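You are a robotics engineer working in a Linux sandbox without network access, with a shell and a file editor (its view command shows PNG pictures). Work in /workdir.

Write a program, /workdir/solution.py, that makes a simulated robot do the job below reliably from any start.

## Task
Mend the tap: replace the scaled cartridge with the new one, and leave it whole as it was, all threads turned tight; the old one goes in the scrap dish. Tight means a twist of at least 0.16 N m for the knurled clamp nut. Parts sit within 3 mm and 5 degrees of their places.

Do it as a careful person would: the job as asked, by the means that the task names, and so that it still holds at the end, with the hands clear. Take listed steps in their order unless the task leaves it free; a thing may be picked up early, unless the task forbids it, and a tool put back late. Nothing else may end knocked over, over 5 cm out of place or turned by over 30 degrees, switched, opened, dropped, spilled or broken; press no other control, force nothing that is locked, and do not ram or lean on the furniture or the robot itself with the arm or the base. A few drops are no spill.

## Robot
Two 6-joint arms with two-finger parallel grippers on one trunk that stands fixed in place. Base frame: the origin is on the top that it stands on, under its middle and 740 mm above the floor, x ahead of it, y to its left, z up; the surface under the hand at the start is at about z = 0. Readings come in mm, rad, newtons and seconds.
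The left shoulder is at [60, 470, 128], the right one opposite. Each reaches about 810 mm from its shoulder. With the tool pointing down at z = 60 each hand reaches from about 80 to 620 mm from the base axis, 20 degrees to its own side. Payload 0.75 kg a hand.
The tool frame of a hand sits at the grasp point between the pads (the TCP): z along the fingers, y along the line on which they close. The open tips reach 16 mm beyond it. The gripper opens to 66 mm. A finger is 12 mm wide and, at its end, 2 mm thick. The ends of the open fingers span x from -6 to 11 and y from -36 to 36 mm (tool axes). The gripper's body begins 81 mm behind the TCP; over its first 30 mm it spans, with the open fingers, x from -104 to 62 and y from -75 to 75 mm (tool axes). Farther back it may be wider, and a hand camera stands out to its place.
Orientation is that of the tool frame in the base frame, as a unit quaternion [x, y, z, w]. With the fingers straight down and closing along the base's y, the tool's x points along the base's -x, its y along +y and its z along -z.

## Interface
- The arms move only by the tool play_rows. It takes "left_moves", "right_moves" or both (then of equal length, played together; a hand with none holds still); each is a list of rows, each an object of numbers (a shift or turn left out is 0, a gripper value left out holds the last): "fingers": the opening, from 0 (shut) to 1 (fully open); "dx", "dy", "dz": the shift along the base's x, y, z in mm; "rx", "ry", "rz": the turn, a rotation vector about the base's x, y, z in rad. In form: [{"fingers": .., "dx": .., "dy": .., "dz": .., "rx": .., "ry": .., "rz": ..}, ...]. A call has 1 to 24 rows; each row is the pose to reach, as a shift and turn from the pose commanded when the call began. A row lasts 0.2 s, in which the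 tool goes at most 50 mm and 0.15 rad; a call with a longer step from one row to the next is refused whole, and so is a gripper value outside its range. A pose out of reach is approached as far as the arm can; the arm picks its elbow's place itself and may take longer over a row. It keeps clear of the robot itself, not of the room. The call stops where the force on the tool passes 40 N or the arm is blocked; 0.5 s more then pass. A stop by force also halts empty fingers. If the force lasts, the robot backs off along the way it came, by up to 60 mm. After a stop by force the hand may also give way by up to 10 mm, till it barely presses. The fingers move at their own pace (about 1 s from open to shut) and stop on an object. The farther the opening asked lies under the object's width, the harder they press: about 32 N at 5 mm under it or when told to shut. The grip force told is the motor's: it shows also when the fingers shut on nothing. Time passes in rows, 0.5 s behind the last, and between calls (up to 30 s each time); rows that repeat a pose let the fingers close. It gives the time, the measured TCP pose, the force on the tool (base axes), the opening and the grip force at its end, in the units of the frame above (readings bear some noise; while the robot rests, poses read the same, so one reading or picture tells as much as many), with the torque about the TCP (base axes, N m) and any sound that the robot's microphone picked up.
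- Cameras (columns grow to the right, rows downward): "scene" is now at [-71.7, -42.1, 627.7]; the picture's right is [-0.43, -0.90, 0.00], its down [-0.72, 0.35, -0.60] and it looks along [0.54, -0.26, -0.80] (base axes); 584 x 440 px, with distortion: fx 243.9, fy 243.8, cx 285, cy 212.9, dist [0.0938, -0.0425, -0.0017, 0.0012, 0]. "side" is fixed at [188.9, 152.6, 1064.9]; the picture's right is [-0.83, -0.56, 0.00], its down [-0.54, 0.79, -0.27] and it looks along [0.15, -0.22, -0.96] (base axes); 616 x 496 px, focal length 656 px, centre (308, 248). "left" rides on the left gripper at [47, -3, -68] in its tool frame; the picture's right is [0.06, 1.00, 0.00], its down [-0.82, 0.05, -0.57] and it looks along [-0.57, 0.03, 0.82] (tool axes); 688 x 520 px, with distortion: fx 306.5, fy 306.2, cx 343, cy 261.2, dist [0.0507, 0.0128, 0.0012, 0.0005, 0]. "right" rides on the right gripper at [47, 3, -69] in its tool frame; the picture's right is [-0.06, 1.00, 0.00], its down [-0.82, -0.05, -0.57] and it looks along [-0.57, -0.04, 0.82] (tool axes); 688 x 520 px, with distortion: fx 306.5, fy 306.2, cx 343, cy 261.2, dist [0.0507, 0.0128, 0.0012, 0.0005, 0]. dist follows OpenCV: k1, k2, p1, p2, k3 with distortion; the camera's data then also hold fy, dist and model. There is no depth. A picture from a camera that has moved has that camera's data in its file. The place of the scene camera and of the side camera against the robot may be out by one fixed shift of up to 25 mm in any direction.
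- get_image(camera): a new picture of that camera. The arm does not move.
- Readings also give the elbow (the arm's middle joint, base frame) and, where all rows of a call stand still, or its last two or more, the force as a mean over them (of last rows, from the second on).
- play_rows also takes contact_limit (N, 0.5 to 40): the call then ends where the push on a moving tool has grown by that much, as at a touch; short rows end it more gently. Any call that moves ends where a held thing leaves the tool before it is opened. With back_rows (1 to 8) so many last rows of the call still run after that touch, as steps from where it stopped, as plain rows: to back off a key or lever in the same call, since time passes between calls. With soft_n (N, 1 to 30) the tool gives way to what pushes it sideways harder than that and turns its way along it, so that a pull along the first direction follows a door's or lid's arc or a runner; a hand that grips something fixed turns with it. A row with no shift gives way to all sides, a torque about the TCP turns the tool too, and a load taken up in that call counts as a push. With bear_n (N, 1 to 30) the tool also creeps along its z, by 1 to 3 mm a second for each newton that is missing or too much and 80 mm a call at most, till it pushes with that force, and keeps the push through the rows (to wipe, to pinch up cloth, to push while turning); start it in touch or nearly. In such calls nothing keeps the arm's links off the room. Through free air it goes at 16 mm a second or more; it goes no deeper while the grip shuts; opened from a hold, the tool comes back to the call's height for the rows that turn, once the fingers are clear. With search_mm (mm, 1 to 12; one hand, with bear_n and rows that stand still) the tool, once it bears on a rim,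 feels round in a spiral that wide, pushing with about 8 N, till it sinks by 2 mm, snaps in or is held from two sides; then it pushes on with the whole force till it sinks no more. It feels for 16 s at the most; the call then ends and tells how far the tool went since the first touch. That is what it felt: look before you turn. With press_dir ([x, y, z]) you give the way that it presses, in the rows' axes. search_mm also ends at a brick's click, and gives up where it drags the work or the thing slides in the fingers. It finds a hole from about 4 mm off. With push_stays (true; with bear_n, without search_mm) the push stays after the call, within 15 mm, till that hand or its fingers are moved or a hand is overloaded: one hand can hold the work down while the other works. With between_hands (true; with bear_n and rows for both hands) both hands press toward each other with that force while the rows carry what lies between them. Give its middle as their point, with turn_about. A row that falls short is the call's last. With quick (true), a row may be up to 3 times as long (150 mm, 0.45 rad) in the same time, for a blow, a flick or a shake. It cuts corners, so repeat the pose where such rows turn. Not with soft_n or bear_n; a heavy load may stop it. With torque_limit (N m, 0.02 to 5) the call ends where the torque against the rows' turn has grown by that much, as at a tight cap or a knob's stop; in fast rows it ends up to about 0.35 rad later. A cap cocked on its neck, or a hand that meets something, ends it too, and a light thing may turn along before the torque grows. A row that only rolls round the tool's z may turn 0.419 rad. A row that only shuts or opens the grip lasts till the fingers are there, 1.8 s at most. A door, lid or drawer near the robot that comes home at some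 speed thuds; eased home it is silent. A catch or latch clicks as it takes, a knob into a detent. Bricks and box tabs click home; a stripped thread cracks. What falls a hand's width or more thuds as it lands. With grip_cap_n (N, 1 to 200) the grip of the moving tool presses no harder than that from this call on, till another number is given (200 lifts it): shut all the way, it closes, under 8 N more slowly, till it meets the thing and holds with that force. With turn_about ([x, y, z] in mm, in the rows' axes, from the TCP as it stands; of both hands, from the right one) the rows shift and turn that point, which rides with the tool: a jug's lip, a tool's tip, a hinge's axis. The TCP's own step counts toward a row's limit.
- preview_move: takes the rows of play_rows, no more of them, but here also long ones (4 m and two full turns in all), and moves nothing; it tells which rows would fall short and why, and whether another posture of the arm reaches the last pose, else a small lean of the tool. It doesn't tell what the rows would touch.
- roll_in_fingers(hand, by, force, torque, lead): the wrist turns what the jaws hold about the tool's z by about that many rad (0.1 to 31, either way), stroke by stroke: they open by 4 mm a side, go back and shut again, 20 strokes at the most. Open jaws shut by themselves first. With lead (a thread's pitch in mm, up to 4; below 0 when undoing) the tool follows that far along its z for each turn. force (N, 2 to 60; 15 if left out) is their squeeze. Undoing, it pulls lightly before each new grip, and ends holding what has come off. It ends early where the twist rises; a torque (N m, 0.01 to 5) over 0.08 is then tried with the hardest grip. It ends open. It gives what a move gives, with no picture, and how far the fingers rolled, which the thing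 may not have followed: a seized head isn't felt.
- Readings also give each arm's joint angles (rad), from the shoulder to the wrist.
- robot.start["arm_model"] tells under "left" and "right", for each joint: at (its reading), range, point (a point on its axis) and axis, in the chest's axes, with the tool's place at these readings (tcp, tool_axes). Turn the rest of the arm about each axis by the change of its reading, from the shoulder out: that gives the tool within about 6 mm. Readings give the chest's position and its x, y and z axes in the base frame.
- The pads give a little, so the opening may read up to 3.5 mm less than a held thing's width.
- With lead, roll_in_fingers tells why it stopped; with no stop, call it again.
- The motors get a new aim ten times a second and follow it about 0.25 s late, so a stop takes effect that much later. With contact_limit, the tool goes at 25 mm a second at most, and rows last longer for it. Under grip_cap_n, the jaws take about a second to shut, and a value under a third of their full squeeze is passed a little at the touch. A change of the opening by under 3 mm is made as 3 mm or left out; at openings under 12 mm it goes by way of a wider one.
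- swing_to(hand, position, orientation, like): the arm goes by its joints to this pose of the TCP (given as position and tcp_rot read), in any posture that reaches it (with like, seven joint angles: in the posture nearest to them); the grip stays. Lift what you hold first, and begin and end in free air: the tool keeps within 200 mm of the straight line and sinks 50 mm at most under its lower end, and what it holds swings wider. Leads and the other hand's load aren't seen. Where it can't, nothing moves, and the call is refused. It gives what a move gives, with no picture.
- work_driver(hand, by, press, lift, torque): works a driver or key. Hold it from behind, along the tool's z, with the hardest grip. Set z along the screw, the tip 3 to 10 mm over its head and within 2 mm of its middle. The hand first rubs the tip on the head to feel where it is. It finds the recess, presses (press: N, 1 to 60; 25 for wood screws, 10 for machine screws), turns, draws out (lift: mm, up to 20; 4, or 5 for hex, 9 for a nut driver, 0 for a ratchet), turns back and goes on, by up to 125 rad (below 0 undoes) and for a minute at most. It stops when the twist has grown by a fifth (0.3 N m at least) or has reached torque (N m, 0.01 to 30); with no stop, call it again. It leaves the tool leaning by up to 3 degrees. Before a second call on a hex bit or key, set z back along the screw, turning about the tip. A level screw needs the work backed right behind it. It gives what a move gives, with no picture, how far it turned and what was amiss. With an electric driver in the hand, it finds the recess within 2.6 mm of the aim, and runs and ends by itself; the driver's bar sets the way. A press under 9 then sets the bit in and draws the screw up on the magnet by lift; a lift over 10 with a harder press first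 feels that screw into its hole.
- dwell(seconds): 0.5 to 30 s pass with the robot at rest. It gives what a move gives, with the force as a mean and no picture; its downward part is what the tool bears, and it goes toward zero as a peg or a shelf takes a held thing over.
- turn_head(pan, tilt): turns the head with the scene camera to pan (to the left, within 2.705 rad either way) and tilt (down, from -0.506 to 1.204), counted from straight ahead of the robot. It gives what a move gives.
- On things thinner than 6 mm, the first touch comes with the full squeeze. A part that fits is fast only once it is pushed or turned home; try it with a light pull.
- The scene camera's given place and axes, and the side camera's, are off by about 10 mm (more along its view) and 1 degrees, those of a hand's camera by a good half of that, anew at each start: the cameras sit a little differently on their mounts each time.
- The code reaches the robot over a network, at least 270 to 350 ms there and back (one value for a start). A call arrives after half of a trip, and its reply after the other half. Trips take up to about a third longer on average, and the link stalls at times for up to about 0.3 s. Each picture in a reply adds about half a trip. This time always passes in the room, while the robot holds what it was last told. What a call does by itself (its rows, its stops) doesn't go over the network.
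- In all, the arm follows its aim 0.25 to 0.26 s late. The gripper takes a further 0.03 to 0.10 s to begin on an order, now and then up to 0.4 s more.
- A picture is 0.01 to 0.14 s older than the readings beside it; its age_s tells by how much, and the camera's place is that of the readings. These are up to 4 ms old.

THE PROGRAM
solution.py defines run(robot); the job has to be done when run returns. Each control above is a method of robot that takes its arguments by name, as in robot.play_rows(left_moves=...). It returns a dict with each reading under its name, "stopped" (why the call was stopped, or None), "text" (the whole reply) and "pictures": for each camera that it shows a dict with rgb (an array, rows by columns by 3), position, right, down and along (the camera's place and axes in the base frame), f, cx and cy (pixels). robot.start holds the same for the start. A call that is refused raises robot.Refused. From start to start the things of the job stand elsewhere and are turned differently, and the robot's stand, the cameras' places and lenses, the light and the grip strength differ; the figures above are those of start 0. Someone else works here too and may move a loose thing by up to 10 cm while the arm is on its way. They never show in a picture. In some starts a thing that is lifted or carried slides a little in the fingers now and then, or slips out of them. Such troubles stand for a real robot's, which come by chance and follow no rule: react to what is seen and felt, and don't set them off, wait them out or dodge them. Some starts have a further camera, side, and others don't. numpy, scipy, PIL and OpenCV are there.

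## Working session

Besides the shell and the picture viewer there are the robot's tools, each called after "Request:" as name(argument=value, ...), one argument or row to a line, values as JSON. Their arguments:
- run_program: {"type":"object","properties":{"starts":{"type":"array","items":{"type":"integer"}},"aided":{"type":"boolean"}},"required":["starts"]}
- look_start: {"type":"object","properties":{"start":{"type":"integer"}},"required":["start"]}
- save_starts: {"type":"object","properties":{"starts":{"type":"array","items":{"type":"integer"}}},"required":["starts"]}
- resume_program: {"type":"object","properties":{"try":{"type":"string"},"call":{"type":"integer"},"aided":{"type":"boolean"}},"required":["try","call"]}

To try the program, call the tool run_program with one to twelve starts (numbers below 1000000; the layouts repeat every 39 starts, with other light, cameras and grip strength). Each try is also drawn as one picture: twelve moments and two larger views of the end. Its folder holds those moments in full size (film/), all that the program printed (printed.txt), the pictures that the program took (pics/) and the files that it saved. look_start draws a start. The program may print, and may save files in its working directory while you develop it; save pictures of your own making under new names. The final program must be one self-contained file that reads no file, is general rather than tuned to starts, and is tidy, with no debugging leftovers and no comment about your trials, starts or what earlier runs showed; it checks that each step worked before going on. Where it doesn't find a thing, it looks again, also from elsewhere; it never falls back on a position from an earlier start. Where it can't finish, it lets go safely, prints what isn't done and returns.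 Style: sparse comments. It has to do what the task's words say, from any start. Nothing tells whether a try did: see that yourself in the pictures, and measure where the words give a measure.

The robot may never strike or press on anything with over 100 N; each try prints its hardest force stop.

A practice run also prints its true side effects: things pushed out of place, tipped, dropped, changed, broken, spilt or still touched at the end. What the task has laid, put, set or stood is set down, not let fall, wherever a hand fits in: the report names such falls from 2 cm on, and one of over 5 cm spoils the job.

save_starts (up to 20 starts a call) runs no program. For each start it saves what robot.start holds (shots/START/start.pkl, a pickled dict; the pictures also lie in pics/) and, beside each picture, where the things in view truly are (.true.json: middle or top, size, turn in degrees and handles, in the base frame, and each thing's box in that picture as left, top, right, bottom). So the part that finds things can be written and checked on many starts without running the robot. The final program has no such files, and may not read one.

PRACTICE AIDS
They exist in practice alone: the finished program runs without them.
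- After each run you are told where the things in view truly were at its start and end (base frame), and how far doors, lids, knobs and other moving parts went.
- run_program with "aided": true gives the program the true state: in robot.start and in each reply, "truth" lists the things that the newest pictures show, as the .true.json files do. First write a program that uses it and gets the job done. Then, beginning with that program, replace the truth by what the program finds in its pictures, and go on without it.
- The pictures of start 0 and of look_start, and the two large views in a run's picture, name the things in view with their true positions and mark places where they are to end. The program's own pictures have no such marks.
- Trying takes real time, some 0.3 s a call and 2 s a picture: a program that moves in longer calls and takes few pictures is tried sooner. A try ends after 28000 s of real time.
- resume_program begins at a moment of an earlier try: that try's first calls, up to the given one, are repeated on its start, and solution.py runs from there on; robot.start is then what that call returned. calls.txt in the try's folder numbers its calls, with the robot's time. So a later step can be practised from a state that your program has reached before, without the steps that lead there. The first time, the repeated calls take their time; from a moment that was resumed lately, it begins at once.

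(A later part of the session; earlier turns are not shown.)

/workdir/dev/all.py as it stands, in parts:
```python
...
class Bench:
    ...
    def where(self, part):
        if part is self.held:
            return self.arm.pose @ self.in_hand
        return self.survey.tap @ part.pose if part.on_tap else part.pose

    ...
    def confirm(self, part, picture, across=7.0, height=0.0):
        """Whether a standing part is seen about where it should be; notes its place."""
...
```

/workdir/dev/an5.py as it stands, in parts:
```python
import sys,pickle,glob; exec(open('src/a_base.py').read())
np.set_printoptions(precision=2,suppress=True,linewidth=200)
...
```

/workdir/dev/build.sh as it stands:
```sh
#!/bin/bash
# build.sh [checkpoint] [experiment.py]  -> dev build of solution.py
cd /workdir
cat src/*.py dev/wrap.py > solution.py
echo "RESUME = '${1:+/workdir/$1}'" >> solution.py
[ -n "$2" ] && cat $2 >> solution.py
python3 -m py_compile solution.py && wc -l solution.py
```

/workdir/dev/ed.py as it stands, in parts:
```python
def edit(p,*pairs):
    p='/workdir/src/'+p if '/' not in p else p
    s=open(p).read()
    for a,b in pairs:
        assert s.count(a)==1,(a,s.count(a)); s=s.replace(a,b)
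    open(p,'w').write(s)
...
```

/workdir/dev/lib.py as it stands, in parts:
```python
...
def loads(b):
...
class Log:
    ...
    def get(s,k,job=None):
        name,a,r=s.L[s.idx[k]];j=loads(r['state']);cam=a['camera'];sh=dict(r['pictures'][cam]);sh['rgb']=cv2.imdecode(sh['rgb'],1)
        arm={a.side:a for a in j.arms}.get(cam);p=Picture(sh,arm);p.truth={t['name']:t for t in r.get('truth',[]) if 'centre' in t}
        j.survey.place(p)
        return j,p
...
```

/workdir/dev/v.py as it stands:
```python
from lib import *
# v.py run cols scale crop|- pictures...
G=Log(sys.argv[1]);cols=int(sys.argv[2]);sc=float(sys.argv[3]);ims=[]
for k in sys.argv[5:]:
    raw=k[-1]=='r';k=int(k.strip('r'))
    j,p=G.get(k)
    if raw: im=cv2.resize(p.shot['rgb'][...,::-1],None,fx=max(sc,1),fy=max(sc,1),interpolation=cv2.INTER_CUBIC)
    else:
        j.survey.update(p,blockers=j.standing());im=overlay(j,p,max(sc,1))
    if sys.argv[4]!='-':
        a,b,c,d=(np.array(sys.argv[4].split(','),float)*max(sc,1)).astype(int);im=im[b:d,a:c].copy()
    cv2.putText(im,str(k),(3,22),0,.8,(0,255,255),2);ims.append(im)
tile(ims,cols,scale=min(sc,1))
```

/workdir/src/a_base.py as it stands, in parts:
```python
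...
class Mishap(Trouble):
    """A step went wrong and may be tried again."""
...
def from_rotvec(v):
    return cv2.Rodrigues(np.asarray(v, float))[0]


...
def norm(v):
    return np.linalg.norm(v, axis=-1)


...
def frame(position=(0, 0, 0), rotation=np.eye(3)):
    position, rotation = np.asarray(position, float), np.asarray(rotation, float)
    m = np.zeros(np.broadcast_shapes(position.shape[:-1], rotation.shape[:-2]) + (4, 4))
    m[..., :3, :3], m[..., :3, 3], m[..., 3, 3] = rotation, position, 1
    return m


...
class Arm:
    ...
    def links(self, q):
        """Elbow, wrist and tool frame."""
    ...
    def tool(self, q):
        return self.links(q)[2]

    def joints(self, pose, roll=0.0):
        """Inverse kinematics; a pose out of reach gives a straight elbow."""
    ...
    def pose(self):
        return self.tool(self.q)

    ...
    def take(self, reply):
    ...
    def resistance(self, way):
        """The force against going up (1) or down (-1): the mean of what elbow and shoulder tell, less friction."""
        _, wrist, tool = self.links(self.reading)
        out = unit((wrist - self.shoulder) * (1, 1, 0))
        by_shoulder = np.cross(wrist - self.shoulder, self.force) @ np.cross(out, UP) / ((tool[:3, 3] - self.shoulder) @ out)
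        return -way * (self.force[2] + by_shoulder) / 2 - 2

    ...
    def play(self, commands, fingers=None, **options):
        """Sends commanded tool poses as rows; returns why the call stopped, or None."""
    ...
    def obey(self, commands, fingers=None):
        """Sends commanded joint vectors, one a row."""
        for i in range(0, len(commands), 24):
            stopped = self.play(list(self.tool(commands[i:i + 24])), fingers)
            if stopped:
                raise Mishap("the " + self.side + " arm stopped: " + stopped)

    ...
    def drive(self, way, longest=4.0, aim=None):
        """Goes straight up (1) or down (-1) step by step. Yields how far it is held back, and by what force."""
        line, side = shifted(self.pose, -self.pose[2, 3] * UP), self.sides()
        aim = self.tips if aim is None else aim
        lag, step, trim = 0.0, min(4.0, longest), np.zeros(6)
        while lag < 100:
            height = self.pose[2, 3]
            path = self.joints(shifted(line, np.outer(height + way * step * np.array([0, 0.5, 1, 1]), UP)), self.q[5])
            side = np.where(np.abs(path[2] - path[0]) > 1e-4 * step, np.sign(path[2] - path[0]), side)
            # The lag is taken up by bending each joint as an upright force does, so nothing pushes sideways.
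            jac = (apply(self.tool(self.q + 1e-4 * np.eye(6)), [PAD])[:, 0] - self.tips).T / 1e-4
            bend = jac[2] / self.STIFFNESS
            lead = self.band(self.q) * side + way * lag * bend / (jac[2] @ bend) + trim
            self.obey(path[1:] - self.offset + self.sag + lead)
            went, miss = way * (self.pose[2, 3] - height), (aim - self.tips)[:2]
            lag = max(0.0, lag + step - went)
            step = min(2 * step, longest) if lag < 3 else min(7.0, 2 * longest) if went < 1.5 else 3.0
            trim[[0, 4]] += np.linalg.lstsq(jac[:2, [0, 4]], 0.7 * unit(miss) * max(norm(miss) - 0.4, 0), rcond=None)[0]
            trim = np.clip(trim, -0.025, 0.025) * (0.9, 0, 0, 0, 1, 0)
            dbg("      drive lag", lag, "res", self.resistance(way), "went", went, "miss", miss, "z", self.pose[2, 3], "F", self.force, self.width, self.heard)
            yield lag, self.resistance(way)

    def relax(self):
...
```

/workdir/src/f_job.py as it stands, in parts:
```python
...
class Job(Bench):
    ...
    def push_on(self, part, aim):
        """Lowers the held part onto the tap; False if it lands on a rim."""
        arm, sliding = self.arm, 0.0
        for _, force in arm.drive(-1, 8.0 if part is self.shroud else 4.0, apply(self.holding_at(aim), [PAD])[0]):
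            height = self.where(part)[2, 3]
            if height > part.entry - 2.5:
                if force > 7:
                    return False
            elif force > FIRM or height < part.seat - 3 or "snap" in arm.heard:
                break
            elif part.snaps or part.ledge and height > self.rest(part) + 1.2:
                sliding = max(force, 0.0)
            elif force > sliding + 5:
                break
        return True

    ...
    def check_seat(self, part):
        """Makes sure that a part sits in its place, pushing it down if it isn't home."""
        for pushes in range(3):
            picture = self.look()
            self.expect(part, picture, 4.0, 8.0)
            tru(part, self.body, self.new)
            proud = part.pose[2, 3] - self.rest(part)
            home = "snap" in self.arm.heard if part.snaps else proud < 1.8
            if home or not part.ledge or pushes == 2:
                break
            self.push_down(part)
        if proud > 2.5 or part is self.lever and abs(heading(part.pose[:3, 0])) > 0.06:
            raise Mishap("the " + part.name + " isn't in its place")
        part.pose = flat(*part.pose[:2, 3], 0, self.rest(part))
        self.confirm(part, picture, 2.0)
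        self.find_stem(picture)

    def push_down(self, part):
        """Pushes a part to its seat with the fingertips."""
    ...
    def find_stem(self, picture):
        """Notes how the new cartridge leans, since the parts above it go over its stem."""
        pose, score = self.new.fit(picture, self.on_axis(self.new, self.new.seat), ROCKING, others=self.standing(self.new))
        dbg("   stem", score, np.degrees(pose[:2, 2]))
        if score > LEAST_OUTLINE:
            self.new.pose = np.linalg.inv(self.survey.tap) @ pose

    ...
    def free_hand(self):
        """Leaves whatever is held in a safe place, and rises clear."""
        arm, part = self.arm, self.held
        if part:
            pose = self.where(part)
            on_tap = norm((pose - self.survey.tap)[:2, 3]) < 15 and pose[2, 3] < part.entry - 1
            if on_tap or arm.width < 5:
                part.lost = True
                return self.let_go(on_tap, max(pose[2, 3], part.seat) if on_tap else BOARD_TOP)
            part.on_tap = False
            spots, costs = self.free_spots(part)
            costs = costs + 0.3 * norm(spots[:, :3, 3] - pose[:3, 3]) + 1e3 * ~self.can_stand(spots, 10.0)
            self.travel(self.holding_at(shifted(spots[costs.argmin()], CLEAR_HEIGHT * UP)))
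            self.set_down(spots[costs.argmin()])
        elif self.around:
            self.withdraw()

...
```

```bash
cd /workdir && grep -v -e settle -e "look " -e measure runs/022_start2/printed.txt | cut -c1-190 | grep -v " T " | head -230
```

```text
 203 p0   == 6 put the old cartridge in the scrap dish t 387 real 0
 203 p0    plan old cartridge scrap right [63.19 12.  ] [ 274.17 -271.12   12.  ]
 215 p2      grip 28.5 33.1
 216 p2         drive lag 3.91 res -4.34 went 0.09 miss [ 0.04 -0.04] z 141.87 F [ -8.6 -18.2  -1.4] 28.5 
 217 p2         drive lag 10.93 res 2.26 went -0.02 miss [-0.06 -0.15] z 141.85 F [-10.3 -19.5  -8.6] 28.5 
 218 p2         drive lag 15.04 res 7.19 went 2.89 miss [-0.21 -0.5 ] z 144.74 F [ -7.5 -14.7 -12.7] 28.5 
 219 p2         drive lag 18.04 res 6.12 went 0.0 miss [-0.21 -0.5 ] z 144.74 F [ -5.3 -11.2 -10.8] 28.5 
 220 p2         drive lag 17.24 res 7.02 went 7.8 miss [-0.08 -0.46] z 152.55 F [-10.5 -19.7 -13.8] 28.5 
 221 p2         drive lag 17.72 res 8.12 went 2.51 miss [-0.18 -0.67] z 155.06 F [ -8.9 -18.3 -14.6] 28.5 
 222 p2         drive lag 13.82 res 2.77 went 6.9 miss [-1.42 -2.74] z 161.96 F [-0.6 -3.7 -5.7] 28.5 
 224 p3      in hand [10.8   0.3  42.87] [-12.62  -0.53] width 28.5
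 226 p4      in hand [10.58  0.23 43.15] [-12.62  -0.53] width 28.5
 226 p4     find dish (np.float32(0.2997588), array([ 276. , -275. ,    0.1])) (np.float64(0.8093437850475311), np.float64(0.6666666666666666))
 229 p4         drive lag 0.55 res 2.73 went 2.45 miss [ 0.06 -0.  ] z 57.39 F [1.5 0.9 5.5] 28.5 
 230 p4         drive lag 1.86 res 5.01 went 1.69 miss [0.15 0.48] z 55.71 F [0.8 0.8 7.8] 28.5 
 231 p4         drive lag 4.73 res 12.46 went 0.13 miss [-0.46 -0.43] z 55.57 F [ 0.8 -0.3 15.7] 28.5 
 231 p4      down at [ 277.6  -275.09   11.15]
 235 p5   == 7 fit the new cartridge t 442 real 68
 235 p5    plan new cartridge fit_on right [32.52 12.  ] [317.17  37.82  98.  ]
 242 p7      grip 28.5 33.1
 244 p8      in hand [ 7.9 -0.1 42.3] [-11.77   0.08] width 28.5
 246 p9      in hand [ 8.27 -0.1  42.01] [-11.77   0.08] width 28.5
 252 p9         drive lag 1.17 res -1.56 went 2.83 miss [-0.18 -0.8 ] z 160.23 F [ 9.4 20.   5. ] 28.5 
 253 p9         drive lag 0.35 res -3.08 went 4.83 miss [-0.02 -0.09] z 155.4 F [10.3 23.7  4.1] 28.5 
 254 p9         drive lag 4.24 res 2.13 went 0.11 miss [ 0.01 -0.05] z 155.29 F [ 8.2 17.2  8.1] 28.5 
 255 p9         drive lag 11.2 res 3.85 went 0.04 miss [0.08 0.12] z 155.26 F [ 6.4 17.6  9.8] 28.5 
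 256 p9         drive lag 18.13 res 5.95 went 0.08 miss [0.03 0.19] z 155.18 F [ 6.2 14.6 11.4] 28.5 
 257 p9         drive lag 25.05 res 7.63 went 0.08 miss [-0.04  0.18] z 155.11 F [ 1.   3.2 10.6] 28.5 
 258 p9         drive lag 28.72 res 11.77 went 3.32 miss [0.16 0.65] z 151.78 F [ 7.4 14.9 17.5] 28.5 
 259 p9         drive lag 31.72 res 11.97 went -0.0 miss [0.16 0.65] z 151.78 F [ 5.2  9.2 16.5] 28.5 
 260 p9         drive lag 36.54 res 16.64 went 2.18 miss [0.28 0.85] z 149.6 F [ 7.  12.3 22. ] 28.5 
 261 p9         drive lag 39.52 res 15.68 went 0.02 miss [0.24 0.75] z 149.58 F [ 2.4  3.8 19.1] 28.5 
 262 p9         drive lag 41.73 res 19.81 went 4.8 miss [0.18 0.62] z 144.79 F [ 6.4 10.3 24.8] 28.5 
 263 p9         drive lag 44.64 res 17.13 went 0.09 miss [0.2  0.56] z 144.7 F [ 0.1 -4.7 18.9] 28.5 
 264 p9         drive lag 47.6 res 21.03 went 4.03 miss [-0.03  0.73] z 140.66 F [ 4.   8.  25.4] 28.5 
 265 p9         drive lag 50.62 res 20.76 went -0.02 miss [0.08 0.76] z 140.68 F [-2.3 -8.5 21.8] 28.5 
left_position: [299.4, 459.2, 333.0]
left_tcp_rot: [0.016, 0.999, -0.042, 0.016]
left_wrist_force: [-2.6, -0.1, -3.5]
left_moment: [0.0, -0.23, 0.06]
left_gripper_width: 47.6
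left_finger_force: 0.1
left_joint angles: [-0.026, -0.356, 0.0, 1.58, 0.091, 1.888, -0.03]
left_elbow: [11.0, 469.0,
 271 p10  == 7 fit the new cartridge t 500 real 150
 271 p10   plan new cartridge fit_on left [-59.52   0.  ] [316.3   36.21  98.  ]
 282 p12     grip 28.5 33.1
 283 p12        drive lag 2.85 res 11.22 went 1.15 miss [ 0.62 -0.68] z 141.88 F [ -2.4   4.5 -14.3] 28.5 
 284 p12        drive lag 5.45 res 9.79 went 5.4 miss [ 0.51 -0.96] z 147.28 F [ -0.5   2.5 -12.3] 28.5 
 285 p12        drive lag 8.05 res 16.09 went 0.4 miss [ 0.46 -0.96] z 147.68 F [ -8.5  12.7 -21.4] 28.5 
 286 p12        drive lag 10.8 res 7.03 went 4.25 miss [ 0.26 -0.36] z 151.93 F [ 1.4 -4.1 -8.1] 28.5 
 287 p12        drive lag 12.9 res 13.49 went 0.9 miss [ 0.17 -0.36] z 152.83 F [ -0.9   3.2 -16.2] 28.5 
 288 p12        drive lag 1.97 res 3.76 went 17.93 miss [-1.9   2.09] z 170.76 F [-0.7 -0.4 -5.8] 28.5 
 290 p13     in hand [ 2.07  1.12 43.51] [ 0.87 -1.21] width 28.5
 292 p14     in hand [ 2.07  1.12 43.51] [ 0.87 -1.21] width 28.5
 294 p14        drive lag 1.19 res -2.32 went 2.81 miss [-1.47 -0.1 ] z 160.91 F [  9.7 -16.1   4. ] 28.5 
 295 p14        drive lag 0.0 res -2.68 went 5.23 miss [-0.92 -0.33] z 155.68 F [ 11.8 -18.7   4.3] 28.5 
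 296 p14        drive lag 3.98 res 1.22 went 0.02 miss [-0.84 -0.42] z 155.66 F [  9.2 -13.5   6.9] 28.5 
 297 p14        drive lag 10.87 res 4.41 went 0.11 miss [-0.86 -0.47] z 155.55 F [  8.8 -13.2  10. ] 28.5 
 298 p14        drive lag 17.79 res 8.89 went 0.08 miss [-0.84 -0.51] z 155.47 F [ 4.8 -9.  13.2] 28.5 
 299 p14        drive lag 23.91 res 11.74 went 0.88 miss [-0.9  -0.69] z 154.59 F [ 3.4 -5.4 15.2] 28.5 
 300 p14        drive lag 26.19 res 14.04 went 4.72 miss [-0.53 -0.51] z 149.87 F [ 5.3 -7.6 18.1] 28.5 
 301 p14        drive lag 29.08 res 15.83 went 0.1 miss [-0.42 -0.64] z 149.77 F [  7.5 -11.   20.8] 28.5 
 302 p14        drive lag 33.6 res 15.79 went 2.48 miss [-0.2  -0.61] z 147.29 F [-1.   1.8 17.4] 28.5 
 303 p14        drive lag 36.52 res 16.23 went 0.09 miss [-0.08 -0.65] z 147.2 F [-2.5  3.8 17.3] 28.5 
 304 p14        drive lag 36.57 res 30.28 went 6.94 miss [ 0.02 -0.25] z 140.26 F [ 3.5 -6.8 33.9] 28.5 
 308 p15     stem 0.73 [-0.45  1.11]
 308 p15  == 8 fit the thrust collar t 561 real 238
 308 p15   plan thrust collar fit_on left [-87.84   0.  ] [315.52  38.94 134.  ]
 316 p17     grip 27.3 22.1
 318 p18     in hand [ 1.42 -0.06 22.21] [-0.09  0.22] width 27.3
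 320 p19     in hand [ 1.26 -0.02 22.59] [-0.09  0.22] width 27.3
 323 p20     in hand [ 1.09  0.01 22.87] [-0.09  0.22] width 27.3
 328 p20        drive lag 2.81 res -1.14 went 1.19 miss [-0.08  1.14] z 176.01 F [  8.5 -13.4   4.8] 27.3 
 329 p20        drive lag 4.97 res -2.13 went 1.85 miss [-0.55  0.41] z 174.16 F [ 4.5 -6.9  1.9] 27.3 
 330 p20        drive lag 6.43 res -0.37 went 1.54 miss [ 0.26 -0.28] z 172.62 F [  7.4 -10.6   4.8] 27.3 
 331 p20        drive lag 6.43 res -0.07 went 2.99 miss [ 0.06 -0.18] z 169.63 F [  6.1 -10.6   4.9] 27.3 
 332 p20        drive lag 6.65 res -0.98 went 2.79 miss [0.22 0.81] z 166.84 F [  8.2 -14.    4.9] 27.3 
 333 p20        drive lag 4.11 res -2.13 went 5.54 miss [0.32 1.08] z 161.3 F [  9.8 -17.3   4.5] 27.3 
 334 p20        drive lag 4.48 res -1.79 went 2.63 miss [0.29 1.1 ] z 158.67 F [  9.8 -16.3   4.6] 27.3 
 335 p20        drive lag 4.49 res -1.3 went 2.98 miss [0.29 0.9 ] z 155.69 F [  9.8 -15.6   4.9] 27.3 
 336 p20        drive lag 6.69 res -0.12 went 0.81 miss [0.44 0.88] z 154.88 F [ 11.6 -18.7   6.9] 27.3 
 337 p20        drive lag 13.32 res 10.49 went 0.37 miss [0.46 0.85] z 154.51 F [-1.5  1.5 12.1] 27.3 
 341 p21     stem 0.68 [-0.67  1.21]
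 341 p21  == 9 fit the clamp nut t 616 real 313
 341 p21   plan clamp nut fit_on left [-72.02   0.  ] [315.78  38.36 104.  ]
 348 p23     grip 44.9 33.3
 350 p24     in hand [ 3.57  0.26 33.79] [-0.25 -0.2 ] width 44.9
 352 p25     in hand [ 3.57  0.24 33.79] [-0.25 -0.2 ] width 44.9
 356 p26     in hand [ 3.57  0.26 33.69] [-0.25 -0.2 ] width 44.9
 360 p26        drive lag 4.06 res -2.29 went -0.06 miss [-1.56  0.46] z 154.43 F [  8.7 -12.8   3.2] 44.9 
 361 p26        drive lag 3.86 res 1.37 went 7.2 miss [-0.09 -0.32] z 147.24 F [ 2.6 -3.8  4.4] 44.9 
 362 p26        drive lag 4.38 res 0.47 went 2.48 miss [-0.01 -0.18] z 144.75 F [ 1.8 -3.3  3.3] 44.9 
 363 p26        drive lag 5.57 res 4.93 went 1.8 miss [ 0.04 -0.36] z 142.95 F [ 2.1 -4.3  8. ] 44.9 
 364 p26        drive lag 7.85 res 9.05 went 0.73 miss [0.13 0.56] z 142.22 F [ 4.1 -9.4 13.3] 44.9 
 368 p27     stem 0.51 [-5.43  6.37]
 378 p30     grip 45.2 16.0 [-0.26 -0.06  0.03]
 379 p30        drive lag 2.75 res 3.79 went 0.25 miss [-0.02  0.07] z 138.11 F [  6.7 -11.5   8.6] 45.2 
 380 p30     turn -0.94 [0.15 0.09 0.03] [ 0.9 -0.6 -0.5] 45.2 137.62
 381 p30     turn 0.93 [0.07 0.21 0.02] [ 3.9 -5.4  2.7] 44.5 137.17
 382 p30     turn 2.79 [-0.16 -0.16  0.06] [  8.  -11.9   4.5] 44.1 136.81
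 388 p31     grip 44.9 16.2 [-0.05  0.01  0.  ]
 389 p31        drive lag 2.9 res 3.44 went 0.1 miss [-0.02  0.11] z 136.13 F [  7.9 -12.8   8.6] 44.9 
 390 p31     turn -0.93 [-0.03 -0.34  0.05] [-1.5  1.7  0.2] 44.1 135.85
 391 p31     turn 0.93 [0.19 0.32 0.04] [ 0.  -0.7  0.2] 44.1 135.63
 392 p31     turn 2.79 [-0.08  0.06  0.05] [ 5.7 -8.8  1.2] 44.1 135.03
 398 p32     grip 45.2 16.1 [-0.31 -0.2   0.05]
 399 p32        drive lag 2.95 res 3.31 went 0.05 miss [-0.08  0.08] z 135.8 F [  7.8 -11.9   8.3] 45.2 
 400 p32     turn -0.94 [0.25 0.2  0.01] [ 4.7 -7.8 -0.5] 45.2 135.99
 401 p32     turn 0.92 [-0.28  0.16  0.07] [ 1.2 -3.6  0.5] 45.2 135.37
 402 p32     turn 2.79 [-0.33  0.    0.05] [-1.1  1.7 -0.3] 45.2 134.8
 408 p33     grip 45.2 15.6 [-0.21 -0.2   0.07]
 409 p33        drive lag 2.83 res 2.75 went 0.17 miss [-0.05  0.1 ] z 136.16 F [ 5.3 -8.7  6.9] 45.2 
 410 p33     turn -2.1 [0.2  0.27 0.03] [ 3.3 -5.8 -0.7] 45.2 136.16
 411 p33     turn -1.4 [0.34 0.12 0.03] [  6.2 -10.   -0.3] 45.2 135.72
 412 p33     turn -0.71 [-0.48 -0.19  0.24] [-5.9  9.4 -1.2] 44.1 135.85
 414 p33     turn -0.69 [-0.27 -0.23  0.23] [-1.2 -0.7  0.9] 43.7 135.84
 415 p33     turn -0.66 [-0.01 -0.23  0.28] [ 0.5 -2.  -0.1] 43.7 135.93
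 416 p33     turn -0.64 [-0.02 -0.3   0.29] [-2.5  2.3 -1. ] 43.7 135.8
 417 p33     turn -0.62 [0.32 0.2  0.27] [  5.1 -11.6   5.6] 43.7 135.83
 418 p33     turn -0.6 [0.25 0.12 0.28] [  6.1 -10.4   7.7] 43.7 135.83
 419 p33     turn -0.58 [ 0.04 -0.07  0.31] [ 4.5 -8.3  6. ] 43.7 135.83
 420 p33     turn -0.55 [ 0.04 -0.05  0.38] [ 0.8 -3.6  4.2] 43.7 135.83
 428 p34     stem 0.73 [-0.37  1.07]
 428 p34  == 10 fit the limiter ring t 764 real 549
 428 p34   plan limiter ring fit_on left [-80.37   0.  ] [313.13  40.74 149.  ]
 435 p36     grip 28.5 22.6
 437 p37     in hand [ 3.49  0.01 19.45] [ 0.08 -0.03] width 28.5
 439 p38     in hand [ 3.38  0.14 19.56] [ 0.08 -0.03] width 28.5
 446 p38        drive lag 1.6 res -1.39 went 2.4 miss [-1.22  1.66] z 192.83 F [  9.6 -17.6   5.9] 28.5 
 447 p38        drive lag 1.33 res -5.35 went 4.27 miss [0.16 0.16] z 188.57 F [ 5.1 -9.3 -0.6] 28.5 
 448 p38        drive lag 3.66 res -1.55 went 1.68 miss [-0.17  0.61] z 186.89 F [  8.8 -14.3   4.8] 28.5 
 449 p38        drive lag 1.75 res -2.07 went 4.91 miss [-0.06  0.24] z 181.98 F [  7.7 -14.1   4. ] 28.5 
 450 p38        drive lag 0.96 res -2.48 went 4.79 miss [0.17 0.22] z 177.2 F [  8.3 -14.6   3.7] 28.5 
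 451 p38        drive lag 0.44 res -2.81 went 4.52 miss [0.14 0.45] z 172.68 F [ 11.2 -18.6   4.5] 28.5 
 452 p38        drive lag 0.0 res -2.94 went 4.49 miss [0.06 0.51] z 168.18 F [ 11.  -17.4   4. ] 28.5 
 453 p38        drive lag 3.88 res 0.05 went 0.12 miss [0.18 0.52] z 168.06 F [  9.5 -17.8   6.9] 28.5 
 454 p38        drive lag 10.85 res 5.11 went 0.03 miss [0.2  0.56] z 168.03 F [  8.4 -12.6  10.8] 28.5 
 458 p39     stem 0.65 [-0.13  1.11]
 458 p39  == 11 fit the shroud t 814 real 609
 458 p39   plan shroud fit_on left [-35.68   0.  ] [313.46  39.94  98.  ]
 465 p41     grip 50.7 32.7
 467 p42     in hand [ 3.09  0.14 45.52] [-0.01 -0.08] width 50.7
 469 p43     in hand [ 3.16  0.18 45.65] [-0.01 -0.08] width 50.7
 471 p44     in hand [ 3.16  0.09 45.65] [-0.01 -0.08] width 50.7
 480 p44        drive lag 0.89 res -2.06 went 3.11 miss [-0.    1.18] z 189.46 F [ 11.8 -17.8   5.5] 50.7 
 481 p44        drive lag 0.36 res -3.64 went 8.53 miss [0.12 0.86] z 180.93 F [ 12.8 -18.9   4.1] 50.7 
 482 p44        drive lag 1.99 res -3.17 went 6.37 miss [0.46 0.06] z 174.56 F [  8.3 -12.4   2.5] 50.7 
 483 p44        drive lag 3.25 res -3.32 went 6.73 miss [ 0.71 -0.06] z 167.83 F [  9.9 -14.6   2.9] 50.7 
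 484 p44        drive lag 3.1 res -2.52 went 3.15 miss [0.72 0.18] z 164.68 F [ 10.7 -15.4   3.9] 50.7 
 485 p44        drive lag 4.4 res -1.74 went 1.71 miss [0.44 0.56] z 162.97 F [  8.5 -14.    4.1] 50.7 
 486 p44        drive lag 5.58 res -1.9 went 1.82 miss [0.54 0.13] z 161.15 F [  7.1 -12.3   3.4] 50.7 
 487 p44        drive lag 6.46 res -1.78 went 2.12 miss [0.75 0.28] z 159.04 F [  7.5 -11.6   3.4] 50.7 
 488 p44        drive lag 7.06 res -0.96 went 2.4 miss [0.48 0.43] z 156.64 F [  8.4 -11.6   4.3] 50.7 
 489 p44        drive lag 5.55 res -1.85 went 4.51 miss [0.62 0.16] z 152.12 F [  7.3 -13.1   3.5] 50.7 
 490 p44        drive lag 8.16 res -0.89 went 0.38 miss [-0.18  0.84] z 151.74 F [ 6.  -7.8  3.3] 50.7 
 491 p44        drive lag 8.13 res 11.03 went 7.04 miss [-0.65  0.77] z 144.71 F [ 5.3 -6.9 14.9] 50.7 
 492 p44        drive lag 11.11 res 10.33 went 0.02 miss [-0.6   0.67] z 144.69 F [ 1.5 -2.6 13. ] 50.7 
 493 p44        drive lag 17.99 res 15.83 went 0.12 miss [-0.67  0.71] z 144.57 F [ 4.7 -7.  19.7] 50.7 
 494 p44        drive lag 23.86 res 20.69 went 1.13 miss [-0.25  0.56] z 143.44 F [ 6.3 -8.2 25. ] 50.7 snap
 498 p45     stem 0.65 [-0.36  0.93]
 498 p45  == 12 fit the lever t 878 real 700
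 498 p45   plan lever fit_on left [-86.2   0. ] [312.88  40.7  160.  ]
 505 p47     grip 46.4 32.5
 507 p48     in hand [ 1.56  0.11 21.63] [ 0.41 -0.31] width 46.4
 509 p49     in hand [ 1.63  0.12 21.74] [ 0.41 -0.31] width 46.4
 514 p49        drive lag 0.0 res -3.45 went 5.27 miss [ 0.76 -0.4 ] z 192.07 F [ 12.2 -19.8   4.7] 46.4 
 515 p49        drive lag 0.0 res -4.05 went 5.01 miss [ 0.26 -0.02] z 187.07 F [ 12.4 -19.3   3.9] 46.4 
 516 p49        drive lag 0.71 res -3.02 went 3.29 miss [0.07 0.65] z 183.78 F [  9.2 -16.9   3.9] 46.4 
 517 p49        drive lag 4.57 res 0.91 went 0.14 miss [0.1  0.65] z 183.64 F [ 11.2 -17.3   8.2] 46.4 
 518 p49        drive lag 11.53 res 4.18 went 0.05 miss [0.08 0.61] z 183.6 F [  9.7 -16.8  11.2] 46.4 
 519 p49        drive lag 18.44 res 5.51 went 0.09 miss [0.22 0.44] z 183.51 F [ 5.7 -9.5 10.4] 46.4 
 520 p49        drive lag 24.56 res 7.14 went 0.88 miss [0.31 0.25] z 182.62 F [ 3.7 -6.5 11.1] 46.4 
 521 p49        drive lag 30.42 res 15.62 went 1.13 miss [-0.22  1.22] z 181.49 F [  9.8 -16.4  22.6] 46.4 snap
 525 p50     stem 0.0 [0. 0.]
 525 p50  == 13 take the hands away t 922 real 760
real 764 cpu 21 calls 323 pics 50 t 928
```

```bash
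cd /workdir/dev && python3 v.py 020_start6 2 2 200,120,500,400 59r 60r 63r 5r && ls ../runs/020_start6/pics | head -5
```

```text
000_left.json
000_left.png
000_right.json
000_right.png
000_scene.json
```

```bash
cd /workdir && grep -n -A14 "STOP" runs/022_start2/printed.txt | cut -c1-260 | head -40; sed -n '/ 265 p9/,/ 272 /p' runs/022_start2/printed.txt | cut -c1-200 | tail -15; cd dev; python3 -c "
from lib import *
G=Log('022')
for i in range(58,70):
    n,k,r=G.L[i]; print(i+204,n,{a:b for a,b in k.items() if 'moves' not in a}, r.get('stopped'), r['right_position'], r['right_wrist_force'], r['right_gripper_width'])
print(G.L[62][2]['text'][-900:])
"
```

```text
95: 266 p9      STOP stopped in row 3 (right hand): the force on the tool passed its limit at 40 N (the readings are from after the stop); the commanded pose is now the measured one | t: 493.2
96-left_position: [299.4, 459.2, 333.0]
97-left_tcp_rot: [0.016, 0.999, -0.042, 0.016]
98-left_wrist_force: [-2.6, -0.1, -3.5]
99-left_moment: [0.0, -0.23, 0.06]
100-left_gripper_width: 47.6
101-left_finger_force: 0.1
102-left_joint angles: [-0.026, -0.356, 0.0, 1.58, 0.091, 1.888, -0.03]
103-left_elbow: [11.0, 469.0,
104-Trying again: the right arm stopped: stopped in row 3 (right hand): the force on the tool passed its limit at 40 N (the readings are from after the stop); the commanded pose is now the measured one
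105- 271 p10     look 53 53 [316.3   36.21] 55.45 [-0.18 -0.09 -0.03 -0.29  0.04 -0.13]
106- 271 p10     measure new cartridge outline 0.66 colour 0.76 [-0.47 -0.89 -6.67] tilt [0. 0.] spin 0.0 at [315.83  35.32  98.33]
107- 271 p10  == 7 fit the new cartridge t 500 real 150
108- 271 p10   plan new cartridge fit_on left [-59.52   0.  ] [316.3   36.21  98.  ]
109- 274 p11     look 61 61 [316.49  37.74] 55.41 [ 0.18 -0.17 -0.07  0.51  0.1   0.33]
 516 p49        drive lag 0.71 res -3.02 went 3.29 miss [0.07 0.65] z 183.78 F [  9.2 -16.9   3.9] 46.4 
 517 p49        drive lag 4.57 res 0.91 went 0.14 miss [0.1  0.65] z 183.64 F [ 11.2 -17.3   8.2] 46.4 
 518 p49        drive lag 11.53 res 4.18 went 0.05 miss [0.08 0.61] z 183.6 F [  9.7 -16.8  11.2] 46.4 
 519 p49        drive lag 18.44 res 5.51 went 0.09 miss [0.22 0.44] z 183.51 F [ 5.7 -9.5 10.4] 46.4 
 520 p49        drive lag 24.56 res 7.14 went 0.88 miss [0.31 0.25] z 182.62 F [ 3.7 -6.5 11.1] 46.4 
 521 p49        drive lag 30.42 res 15.62 went 1.13 miss [-0.22  1.22] z 181.49 F [  9.8 -16.4  22.6] 46.4 snap
 525 p50     look 22 22 [313.47  40.06] 53.92 [ 0.08  0.04 -0.21  0.15 -0.39 -0.08]
 525 p50     measure lever outline 0.63 colour 1.0 [-0.16  0.29  0.48] tilt [0. 0.] spin 0.22 at [313.13  40.18 160.48]
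 525 p50        T lever [314.8  34.9] z [160.0, 198.0] yaw -126.0 tilt 0
 525 p50        T tap [314.9  34.7] z [8.0, 116.0] yaw -126.0 tilt 0
 525 p50        T new cartridge [315.  36.] z [98.0, 172.0] yaw 74.0 tilt 0
 525 p50     measure lever outline 0.62 colour 1.0 [-0.11 -0.49  0.  ] tilt [0. 0.] spin 0.12 at [313.02  39.69 160.  ]
 525 p50     stem 0.0 [0. 0.]
 525 p50  == 13 take the hands away t 922 real 760
real 764 cpu 21 calls 323 pics 50 t 928
262 play_rows {} None [319.6, 33.1, 144.4] [6.4, 10.3, 24.8] 28.5
263 play_rows {} None [319.6, 33.2, 144.3] [0.1, -4.7, 18.9] 28.5
264 play_rows {} None [320.0, 33.1, 140.2] [4.0, 8.0, 25.4] 28.5
265 play_rows {} None [319.9, 33.1, 140.2] [-2.3, -8.5, 21.8] 28.5
266 play_rows {} stopped in row 3 (right hand): the force on the tool passed its limit at 40 N (the readings are from after the stop); the commanded pose is now the measured one [319.3, 33.1, 139.8] [4.4, 11.2, 6.4] 28.5
267 play_rows {} None [319.4, 33.1, 139.8] [7.0, 13.6, -1.9] 28.5
268 play_rows {'grip_cap_n': 200} None [319.0, 33.6, 140.7] [1.2, 1.1, -6.1] 47.6
269 play_rows {} None [319.7, 35.1, 211.2] [-8.7, -20.2, -9.3] 47.6
270 swing_to {'hand': 'right', 'position': [319.65444360525566, 34.597447043601036, 207.3618492212334], 'like': [1.1377331248914098, 0.7220706517524286, 0.0, 0.5501201941546677, -0.12059163850226422, 1.6791760003295013, 0.6607247041319968], 'orientation': [-0.22292111708400852, 0.9684197573455795, 0.03749103067900359, 0.105184465389965]} None [319.6, 34.3, 203.8] [1.6, 3.5, 4.8] 47.6Traceback (most recent call last):
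  File "<string>", line 5, in <module>
    n,k,r=G.L[i]; print(i+204,n,{a:b for a,b in k.items() if 'moves' not in a}, r.get('stopped'), r['right_position'], r['right_wrist_force'], r['right_gripper_width'])
                                                                                                  ~^^^^^^^^^^^^^^^^^^
KeyError: 'right_position'
```

View /workdir/dev/m.png

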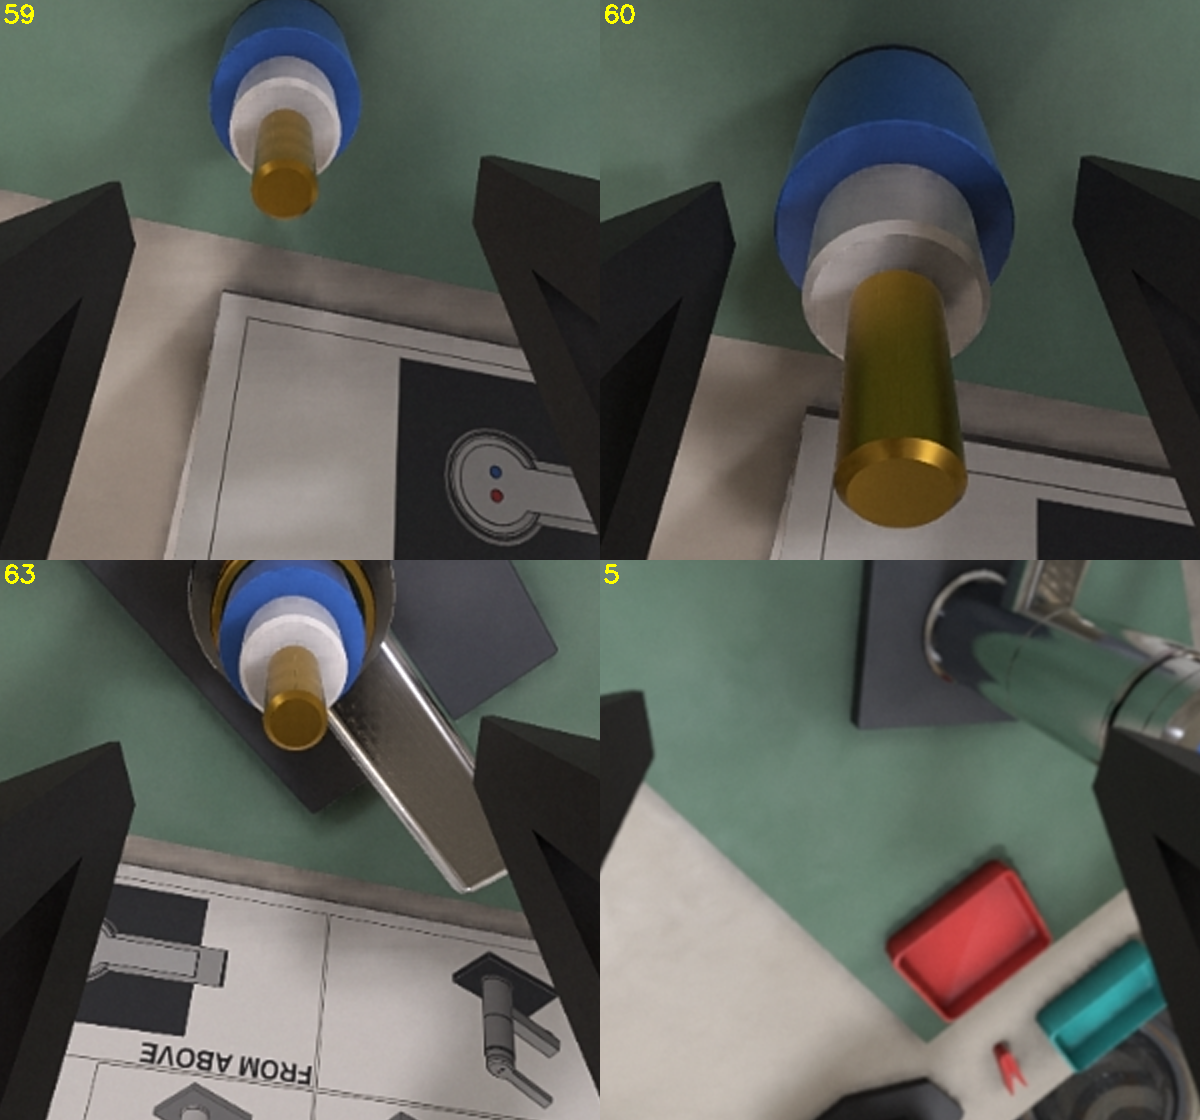

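```bash
cd /workdir/dev && cat stiff6.py; cat > stiff7.py <<'EOF'
from lib import *
G=Log(sys.argv[1]);n0=int(sys.argv[2]);side=sys.argv[3];a,b=int(sys.argv[4]),int(sys.argv[5])
# nearest state before
i0=max(i for i in G.idx[1:] if i<a-n0-1)
j=loads(G.L[i0][2]['state']);arm={x.side:x for x in j.arms}[side]
cmd=arm.command.copy()
for i in range(i0+1,b-n0):
    n,k,r=G.L[i]
    if n!='play_rows' or side+'_moves' not in k: continue
    row=k[side+'_moves'][-1]
    cmd=frame(cmd[:3,3]+[row['dx'],row['dy'],row['dz']],from_rotvec([row['rx'],row['ry'],row['rz']])@cmd[:3,:3])
    arm.take(r)
    if r['stopped']: cmd=arm.tool(arm.reading)
    if i+n0+1<a: continue
    d=arm.joints(cmd,arm.reading[5])-arm.reading
    w=arm.links(arm.reading)[1];J=(arm.links(arm.reading+1e-4*np.eye(6))[1]-w).T[:,:3]/1e-4
    tau=-J.T@arm.force/1e3
    print(i+n0+1,'z %.1f'%arm.pose[2,3],'d',(d*1e3).round(1),'Kd',(d*arm.STIFFNESS/1e3)[[0,1,2,4]].round(2),'tau',tau.round(2),'F',arm.force,'M',arm.moment,'t',r['t'])
EOF
python3 stiff7.py 022 203 right 250 267; python3 stiff7.py 022 203 left 293 306
```

```text
from lib import *
for run,spans in (('020_start2',[(48,55),(212,227),(271,286),(582,592),(614,629),(651,663)]),('020_start6',[(44,51),(207,217),(270,285),(305,317),(452,470)])):
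    G=Log(run);j=loads([l for l in G.L if l[0]=='get_image'][-1][2]['state'])
    for a,b in spans:
        R=[]
        for i in range(a,b+1):
            n,k,d=G.L[i-1]
            if n!='play_rows': continue
            side='left' if 'left_moves' in k else 'right';arm={x.side:x for x in j.arms}[side];arm.take(d)
            _,w,T=arm.links(arm.reading);out=unit((w-arm.shoulder)*(1,1,0))
            e=lambda F:np.cross(w-arm.shoulder,F)@np.cross(out,UP)/((T[:3,3]-arm.shoulder)@out)
            R.append([T[2,3],e(arm.force),e(d[side+'_wrist_force']),arm.force[2],d[side+'_wrist_force'][2]])
        R=np.array(R).T;print(run,a,side)
        for nm,r in zip(('z','eff mean','eff end','Fz mean','Fz end'),R): print('  %-8s'%nm,' '.join('%5.1f'%x for x in r))
250 z 164.5 d [ -0.6 -32.8  -1.7  -2.1  -7.    2.7] Kd [-0.02 -6.57 -0.32 -0.26] tau [ 0.23 -1.1  -1.3 ] F [-2.7 -7.  -5.3] M [ 0.31 -0.01  0.03] t 470.1
251 z 162.8 d [ -0.9 -32.9  -6.8  -2.2   2.    2.1] Kd [-0.04 -6.58 -1.3   0.08] tau [ 0.56 -2.9   0.35] F [ 9.7 18.9  3.7] M [-0.07  0.14  0.01] t 471.5
252 z 160.0 d [ -1.  -35.    0.9  -2.3  -7.6   2.9] Kd [-0.04 -7.01  0.16 -0.28] tau [ 0.18 -2.34  0.77] F [ 9.4 20.   5. ] M [-0.27  0.22 -0.03] t 472.9
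253 z 155.2 d [ -0.8 -31.1  -9.   -1.2   0.2   2.2] Kd [-0.04 -6.23 -1.72  0.01] tau [-0.2  -3.55  0.53] F [10.3 23.7  4.1] M [-0.22  0.23 -0.01] t 474.4
254 z 155.1 d [ -0.8 -29.2   0.3  -2.2  -9.    2.2] Kd [-0.03 -5.83  0.06 -0.33] tau [0.21 0.09 1.94] F [ 8.2 17.2  8.1] M [-0.37  0.3  -0.09] t 475.9
255 z 155.0 d [ -0.8 -17.6   1.    1.6  -6.2   3.5] Kd [-0.03 -3.52  0.2  -0.23] tau [-0.75  1.07  2.5 ] F [ 6.4 17.6  9.8] M [-0.37  0.14 -0.08] t 477.3
256 z 155.0 d [ 0.9 -8.9  6.6  4.4 -3.4  3.5] Kd [ 0.04 -1.79  1.25 -0.13] tau [-0.21  2.55  3.04] F [ 6.2 14.6 11.4] M [-0.33  0.01 -0.02] t 478.7
257 z 154.9 d [ 2.3 -0.4 12.3  7.3 -0.7  3.6] Kd [ 0.1  -0.08  2.35 -0.02] tau [-0.22  4.9   3.09] F [ 1.   3.2 10.6] M [ 0.17 -0.24  0.04] t 480.2
258 z 151.6 d [ 5.   9.5  5.5  6.  10.9  3.6] Kd [0.22 1.89 1.05 0.4 ] tau [0.27 5.68 4.91] F [ 7.4 14.9 17.5] M [-0.24 -0.04 -0.02] t 481.6
259 z 151.6 d [ 5.1 14.5  5.8  7.7 13.8  3.3] Kd [0.22 2.89 1.1  0.51] tau [0.47 6.48 4.73] F [ 5.2  9.2 16.5] M [0.16 0.02 0.06] t 483.0
260 z 149.4 d [ 5.8 21.8  7.7  8.3 13.6 -0.1] Kd [0.25 4.36 1.46 0.5 ] tau [0.65 8.64 6.36] F [ 7.  12.3 22. ] M [-0.28  0.04  0.  ] t 484.4
261 z 149.4 d [ 6.5 25.1 10.6 10.1 15.5  1.2] Kd [0.28 5.02 2.01 0.57] tau [0.31 9.19 5.64] F [ 2.4  3.8 19.1] M [ 0.28 -0.29 -0.01] t 485.8
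262 z 144.6 d [ 7.2 27.9 12.2 10.4 16.7  2.8] Kd [0.31 5.58 2.32 0.62] tau [ 0.8  10.65  7.28] F [ 6.4 10.3 24.8] M [-0.27  0.03 -0.06] t 487.2
263 z 144.5 d [ 7.1 29.2 19.  11.5 12.2  3.1] Kd [0.31 5.84 3.61 0.45] tau [ 1.1  10.95  5.72] F [ 0.1 -4.7 18.9] M [ 0.39 -0.18  0.11] t 488.6
264 z 140.4 d [ 9.8 27.2 32.5  7.9  2.   2.8] Kd [0.42 5.44 6.17 0.08] tau [ 0.14 11.69  7.52] F [ 4.   8.  25.4] M [-0.14 -0.02 -0.04] t 490.2
265 z 140.4 d [ 9.8 32.8 32.1  7.8  4.   2.7] Kd [0.42 6.56 6.1  0.15] tau [ 0.8  13.42  6.62] F [-2.3 -8.5 21.8] M [ 0.36 -0.05  0.06] t 491.6
266 z 140.0 d [ 0.  0. -0. -0.  0.  0.] Kd [ 0.  0. -0.  0.] tau [-0.38  0.92  1.81] F [ 4.4 11.2  6.4] M [-0.46 -0.02 -0.05] t 493.2
267 z 140.0 d [  0.8 -19.9 -12.   -0.2   0.1   0.1] Kd [ 0.04 -3.99 -2.27  0.01] tau [ 0.34 -4.18 -0.71] F [ 7.  13.6 -1.9] M [-0.25  0.17 -0.02] t 494.4
293 z 163.7 d [  1.6 -49.4  24.1   2.4 -18.9   6.5] Kd [ 0.07 -9.88  4.58 -0.7 ] tau [-0.36 -2.34  1.03] F [  9.6 -16.3   4.2] M [0.25 0.06 0.02] t 539.6
294 z 160.9 d [  3.3 -50.1  29.2   2.3 -20.8   9.2] Kd [  0.14 -10.01   5.56  -0.77] tau [-0.28 -2.36  1.03] F [  9.7 -16.1   4. ] M [ 0.24  0.05 -0.06] t 541.3
295 z 155.6 d [  4.7 -44.8  16.2   0.1  -7.6   8.9] Kd [ 0.2  -8.96  3.08 -0.28] tau [-0.1  -2.87  1.22] F [ 11.8 -18.7   4.3] M [ 0.25  0.06 -0.03] t 542.7
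296 z 155.6 d [  5.3 -43.4  27.2   0.3 -19.5   8.5] Kd [ 0.23 -8.68  5.17 -0.72] tau [ 0.22 -0.23  2.03] F [  9.2 -13.5   6.9] M [0.29 0.15 0.02] t 544.2
297 z 155.5 d [  5.8 -33.5  33.7  -0.8 -22.7   8.3] Kd [ 0.25 -6.71  6.41 -0.84] tau [0.13 1.43 2.97] F [  8.8 -13.2  10. ] M [0.31 0.04 0.01] t 545.6
298 z 155.4 d [  6.3 -22.   37.6  -3.  -20.9   8.2] Kd [ 0.27 -4.41  7.14 -0.77] tau [-0.42  4.35  3.95] F [ 4.8 -9.  13.2] M [ 0.33  0.09 -0.01] t 547.1
299 z 154.6 d [  7.  -11.1  39.8  -4.9 -17.9   8.2] Kd [ 0.3  -2.22  7.56 -0.66] tau [-0.03  6.23  4.56] F [ 3.4 -5.4 15.2] M [ 0.06  0.03 -0.01] t 548.5
300 z 149.8 d [ 4.9 -3.1 34.2 -2.3 -7.5  8.1] Kd [ 0.21 -0.62  6.49 -0.28] tau [0.18 7.08 5.47] F [ 5.3 -7.6 18.1] M [ 0.18  0.12 -0.03] t 550.0
301 z 149.7 d [ 4.9  5.  30.3 -1.6 -2.5  8.1] Kd [ 0.21  1.01  5.75 -0.09] tau [0.19 7.52 6.31] F [  7.5 -11.   20.8] M [ 0.37 -0.09 -0.04] t 551.5
302 z 147.3 d [ 4.5 14.2 29.9 -2.4 -0.   7.8] Kd [ 0.2   2.85  5.69 -0.  ] tau [0.06 9.2  5.2 ] F [-1.   1.8 17.4] M [-0.11 -0.4   0.02] t 552.9
303 z 147.2 d [ 4.3 20.3 29.5 -3.7  4.   7.8] Kd [0.18 4.05 5.61 0.15] tau [-0.03  9.7   5.15] F [-2.5  3.8 17.3] M [-0.17 -0.28  0.02] t 554.4
304 z 140.2 d [  3.6  33.7  46.3  -4.6 -10.3   7.5] Kd [ 0.15  6.73  8.79 -0.38] tau [-0.36 15.54 10.26] F [ 3.5 -6.8 33.9] M [ 0.59 -0.15 -0.03] t 555.8
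305 z 140.7 d [  3.1 -31.2   9.2   0.3  -8.1   8.5] Kd [ 0.13 -6.23  1.75 -0.3 ] tau [-0.56 -2.49  1.69] F [ 11.2 -19.6   4.6] M [ 0.34  0.03 -0.04] t 557.1
306 z 140.1 d [  7.1 -31.2   7.1  -3.6  -8.5  12.5] Kd [ 0.31 -6.23  1.35 -0.31] tau [-0.57 -2.58  0.84] F [  8.2 -14.8   2. ] M [-0.05 -0.18 -0.03] t 558.8
```

```bash
cd /workdir/dev && cat ed.py && python3 - <<'EOF'
from ed import *
edit('a_base.py','''        lag, step, trim = 0.0, min(4.0, longest), np.zeros(6)
        while lag < 100:''','''        lag, step, trim = 0.0, min(4.0, longest), np.zeros(6)
        while lag < 100:''')
edit('a_base.py','''            self.obey(path[1:] - self.offset + self.sag + lead)
            went, miss = way * (self.pose[2, 3] - height), (aim - self.tips)[:2]
            lag = max(0.0, lag + step - went)
            step = min(2 * step, longest) if lag < 3 else min(7.0, 2 * longest) if went < 1.5 else 3.0
''','''            stopped = self.play(list(self.tool(path[1:] - self.offset + self.sag + lead)))
            if stopped and "force" not in stopped:
                raise Mishap("the " + self.side + " arm stopped: " + stopped)
            went, miss = way * (self.pose[2, 3] - height), (aim - self.tips)[:2]
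            lag, force = (np.inf, np.inf) if stopped else (max(0.0, lag + step - went), self.resistance(way))
            step = min(2 * step, longest) if lag < 3 else min(7.0, 2 * longest) if went < 1.5 and force < 14 else 3.5
''')
edit('a_base.py','''            yield lag, self.resistance(way)
''','''            yield lag, force
''')
edit('f_job.py','''            elif force > sliding + 5:
''','''            elif force > min(sliding + 5, 18):
''')
edit('f_job.py','''        self.confirm(part, picture, 2.0)
        self.find_stem(picture)
''','''        self.confirm(part, picture, 2.0)
        if part not in (self.nut, self.lever):
            self.find_stem(picture)
''')
edit('f_job.py','''            pose = self.where(part)
            on_tap = norm((pose - self.survey.tap)[:2, 3]) < 15 and pose[2, 3] < part.entry - 1
            if on_tap or arm.width < 5:
''','''            arm.play([arm.command] * 4)
            pose = self.where(part)
            on_tap = norm((pose - self.survey.tap)[:2, 3]) < 15 and pose[2, 3] < part.entry - 1
            if on_tap or arm.width < 2 * part.radius - 8:
''')
EOF
cd .. && dev/build.sh && grep -n "stopped" src/*.py | head -30
```

```text
def edit(p,*pairs):
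    p='/workdir/src/'+p if '/' not in p else p
    s=open(p).read()
    for a,b in pairs:
        assert s.count(a)==1,(a,s.count(a)); s=s.replace(a,b)
    open(p,'w').write(s)
def between(p,a,b,new):
    p='/workdir/src/'+p if '/' not in p else p
    s=open(p).read();i=s.index(a);j=s.index(b,i+1) if b else len(s)
    open(p,'w').write(s[:i]+new+s[j:])
1612 solution.py
src/a_base.py:194:        self.command = self.tool(self.reading) if reply["stopped"] else pose
src/a_base.py:197:        """Sends commanded tool poses as rows; returns why the call stopped, or None."""
src/a_base.py:208:        self.command = self.tool(self.reading) if reply["stopped"] else commands[-1]
src/a_base.py:209:        if reply["stopped"]:
src/a_base.py:210:            dbg("   STOP", reply["stopped"], "|", reply["text"][:300])
src/a_base.py:211:        return reply["stopped"]
src/a_base.py:216:            stopped = self.play(list(self.tool(commands[i:i + 24])), fingers)
src/a_base.py:217:            if stopped:
src/a_base.py:218:                raise Mishap("the " + self.side + " arm stopped: " + stopped)Traceback (most recent call last):
  File "<stdin>", line 2, in <module>
  File "/workdir/dev/ed.py", line 4, in edit
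    for a,b in pairs:
        ^^^
ValueError: too many values to unpack (expected 2)
```

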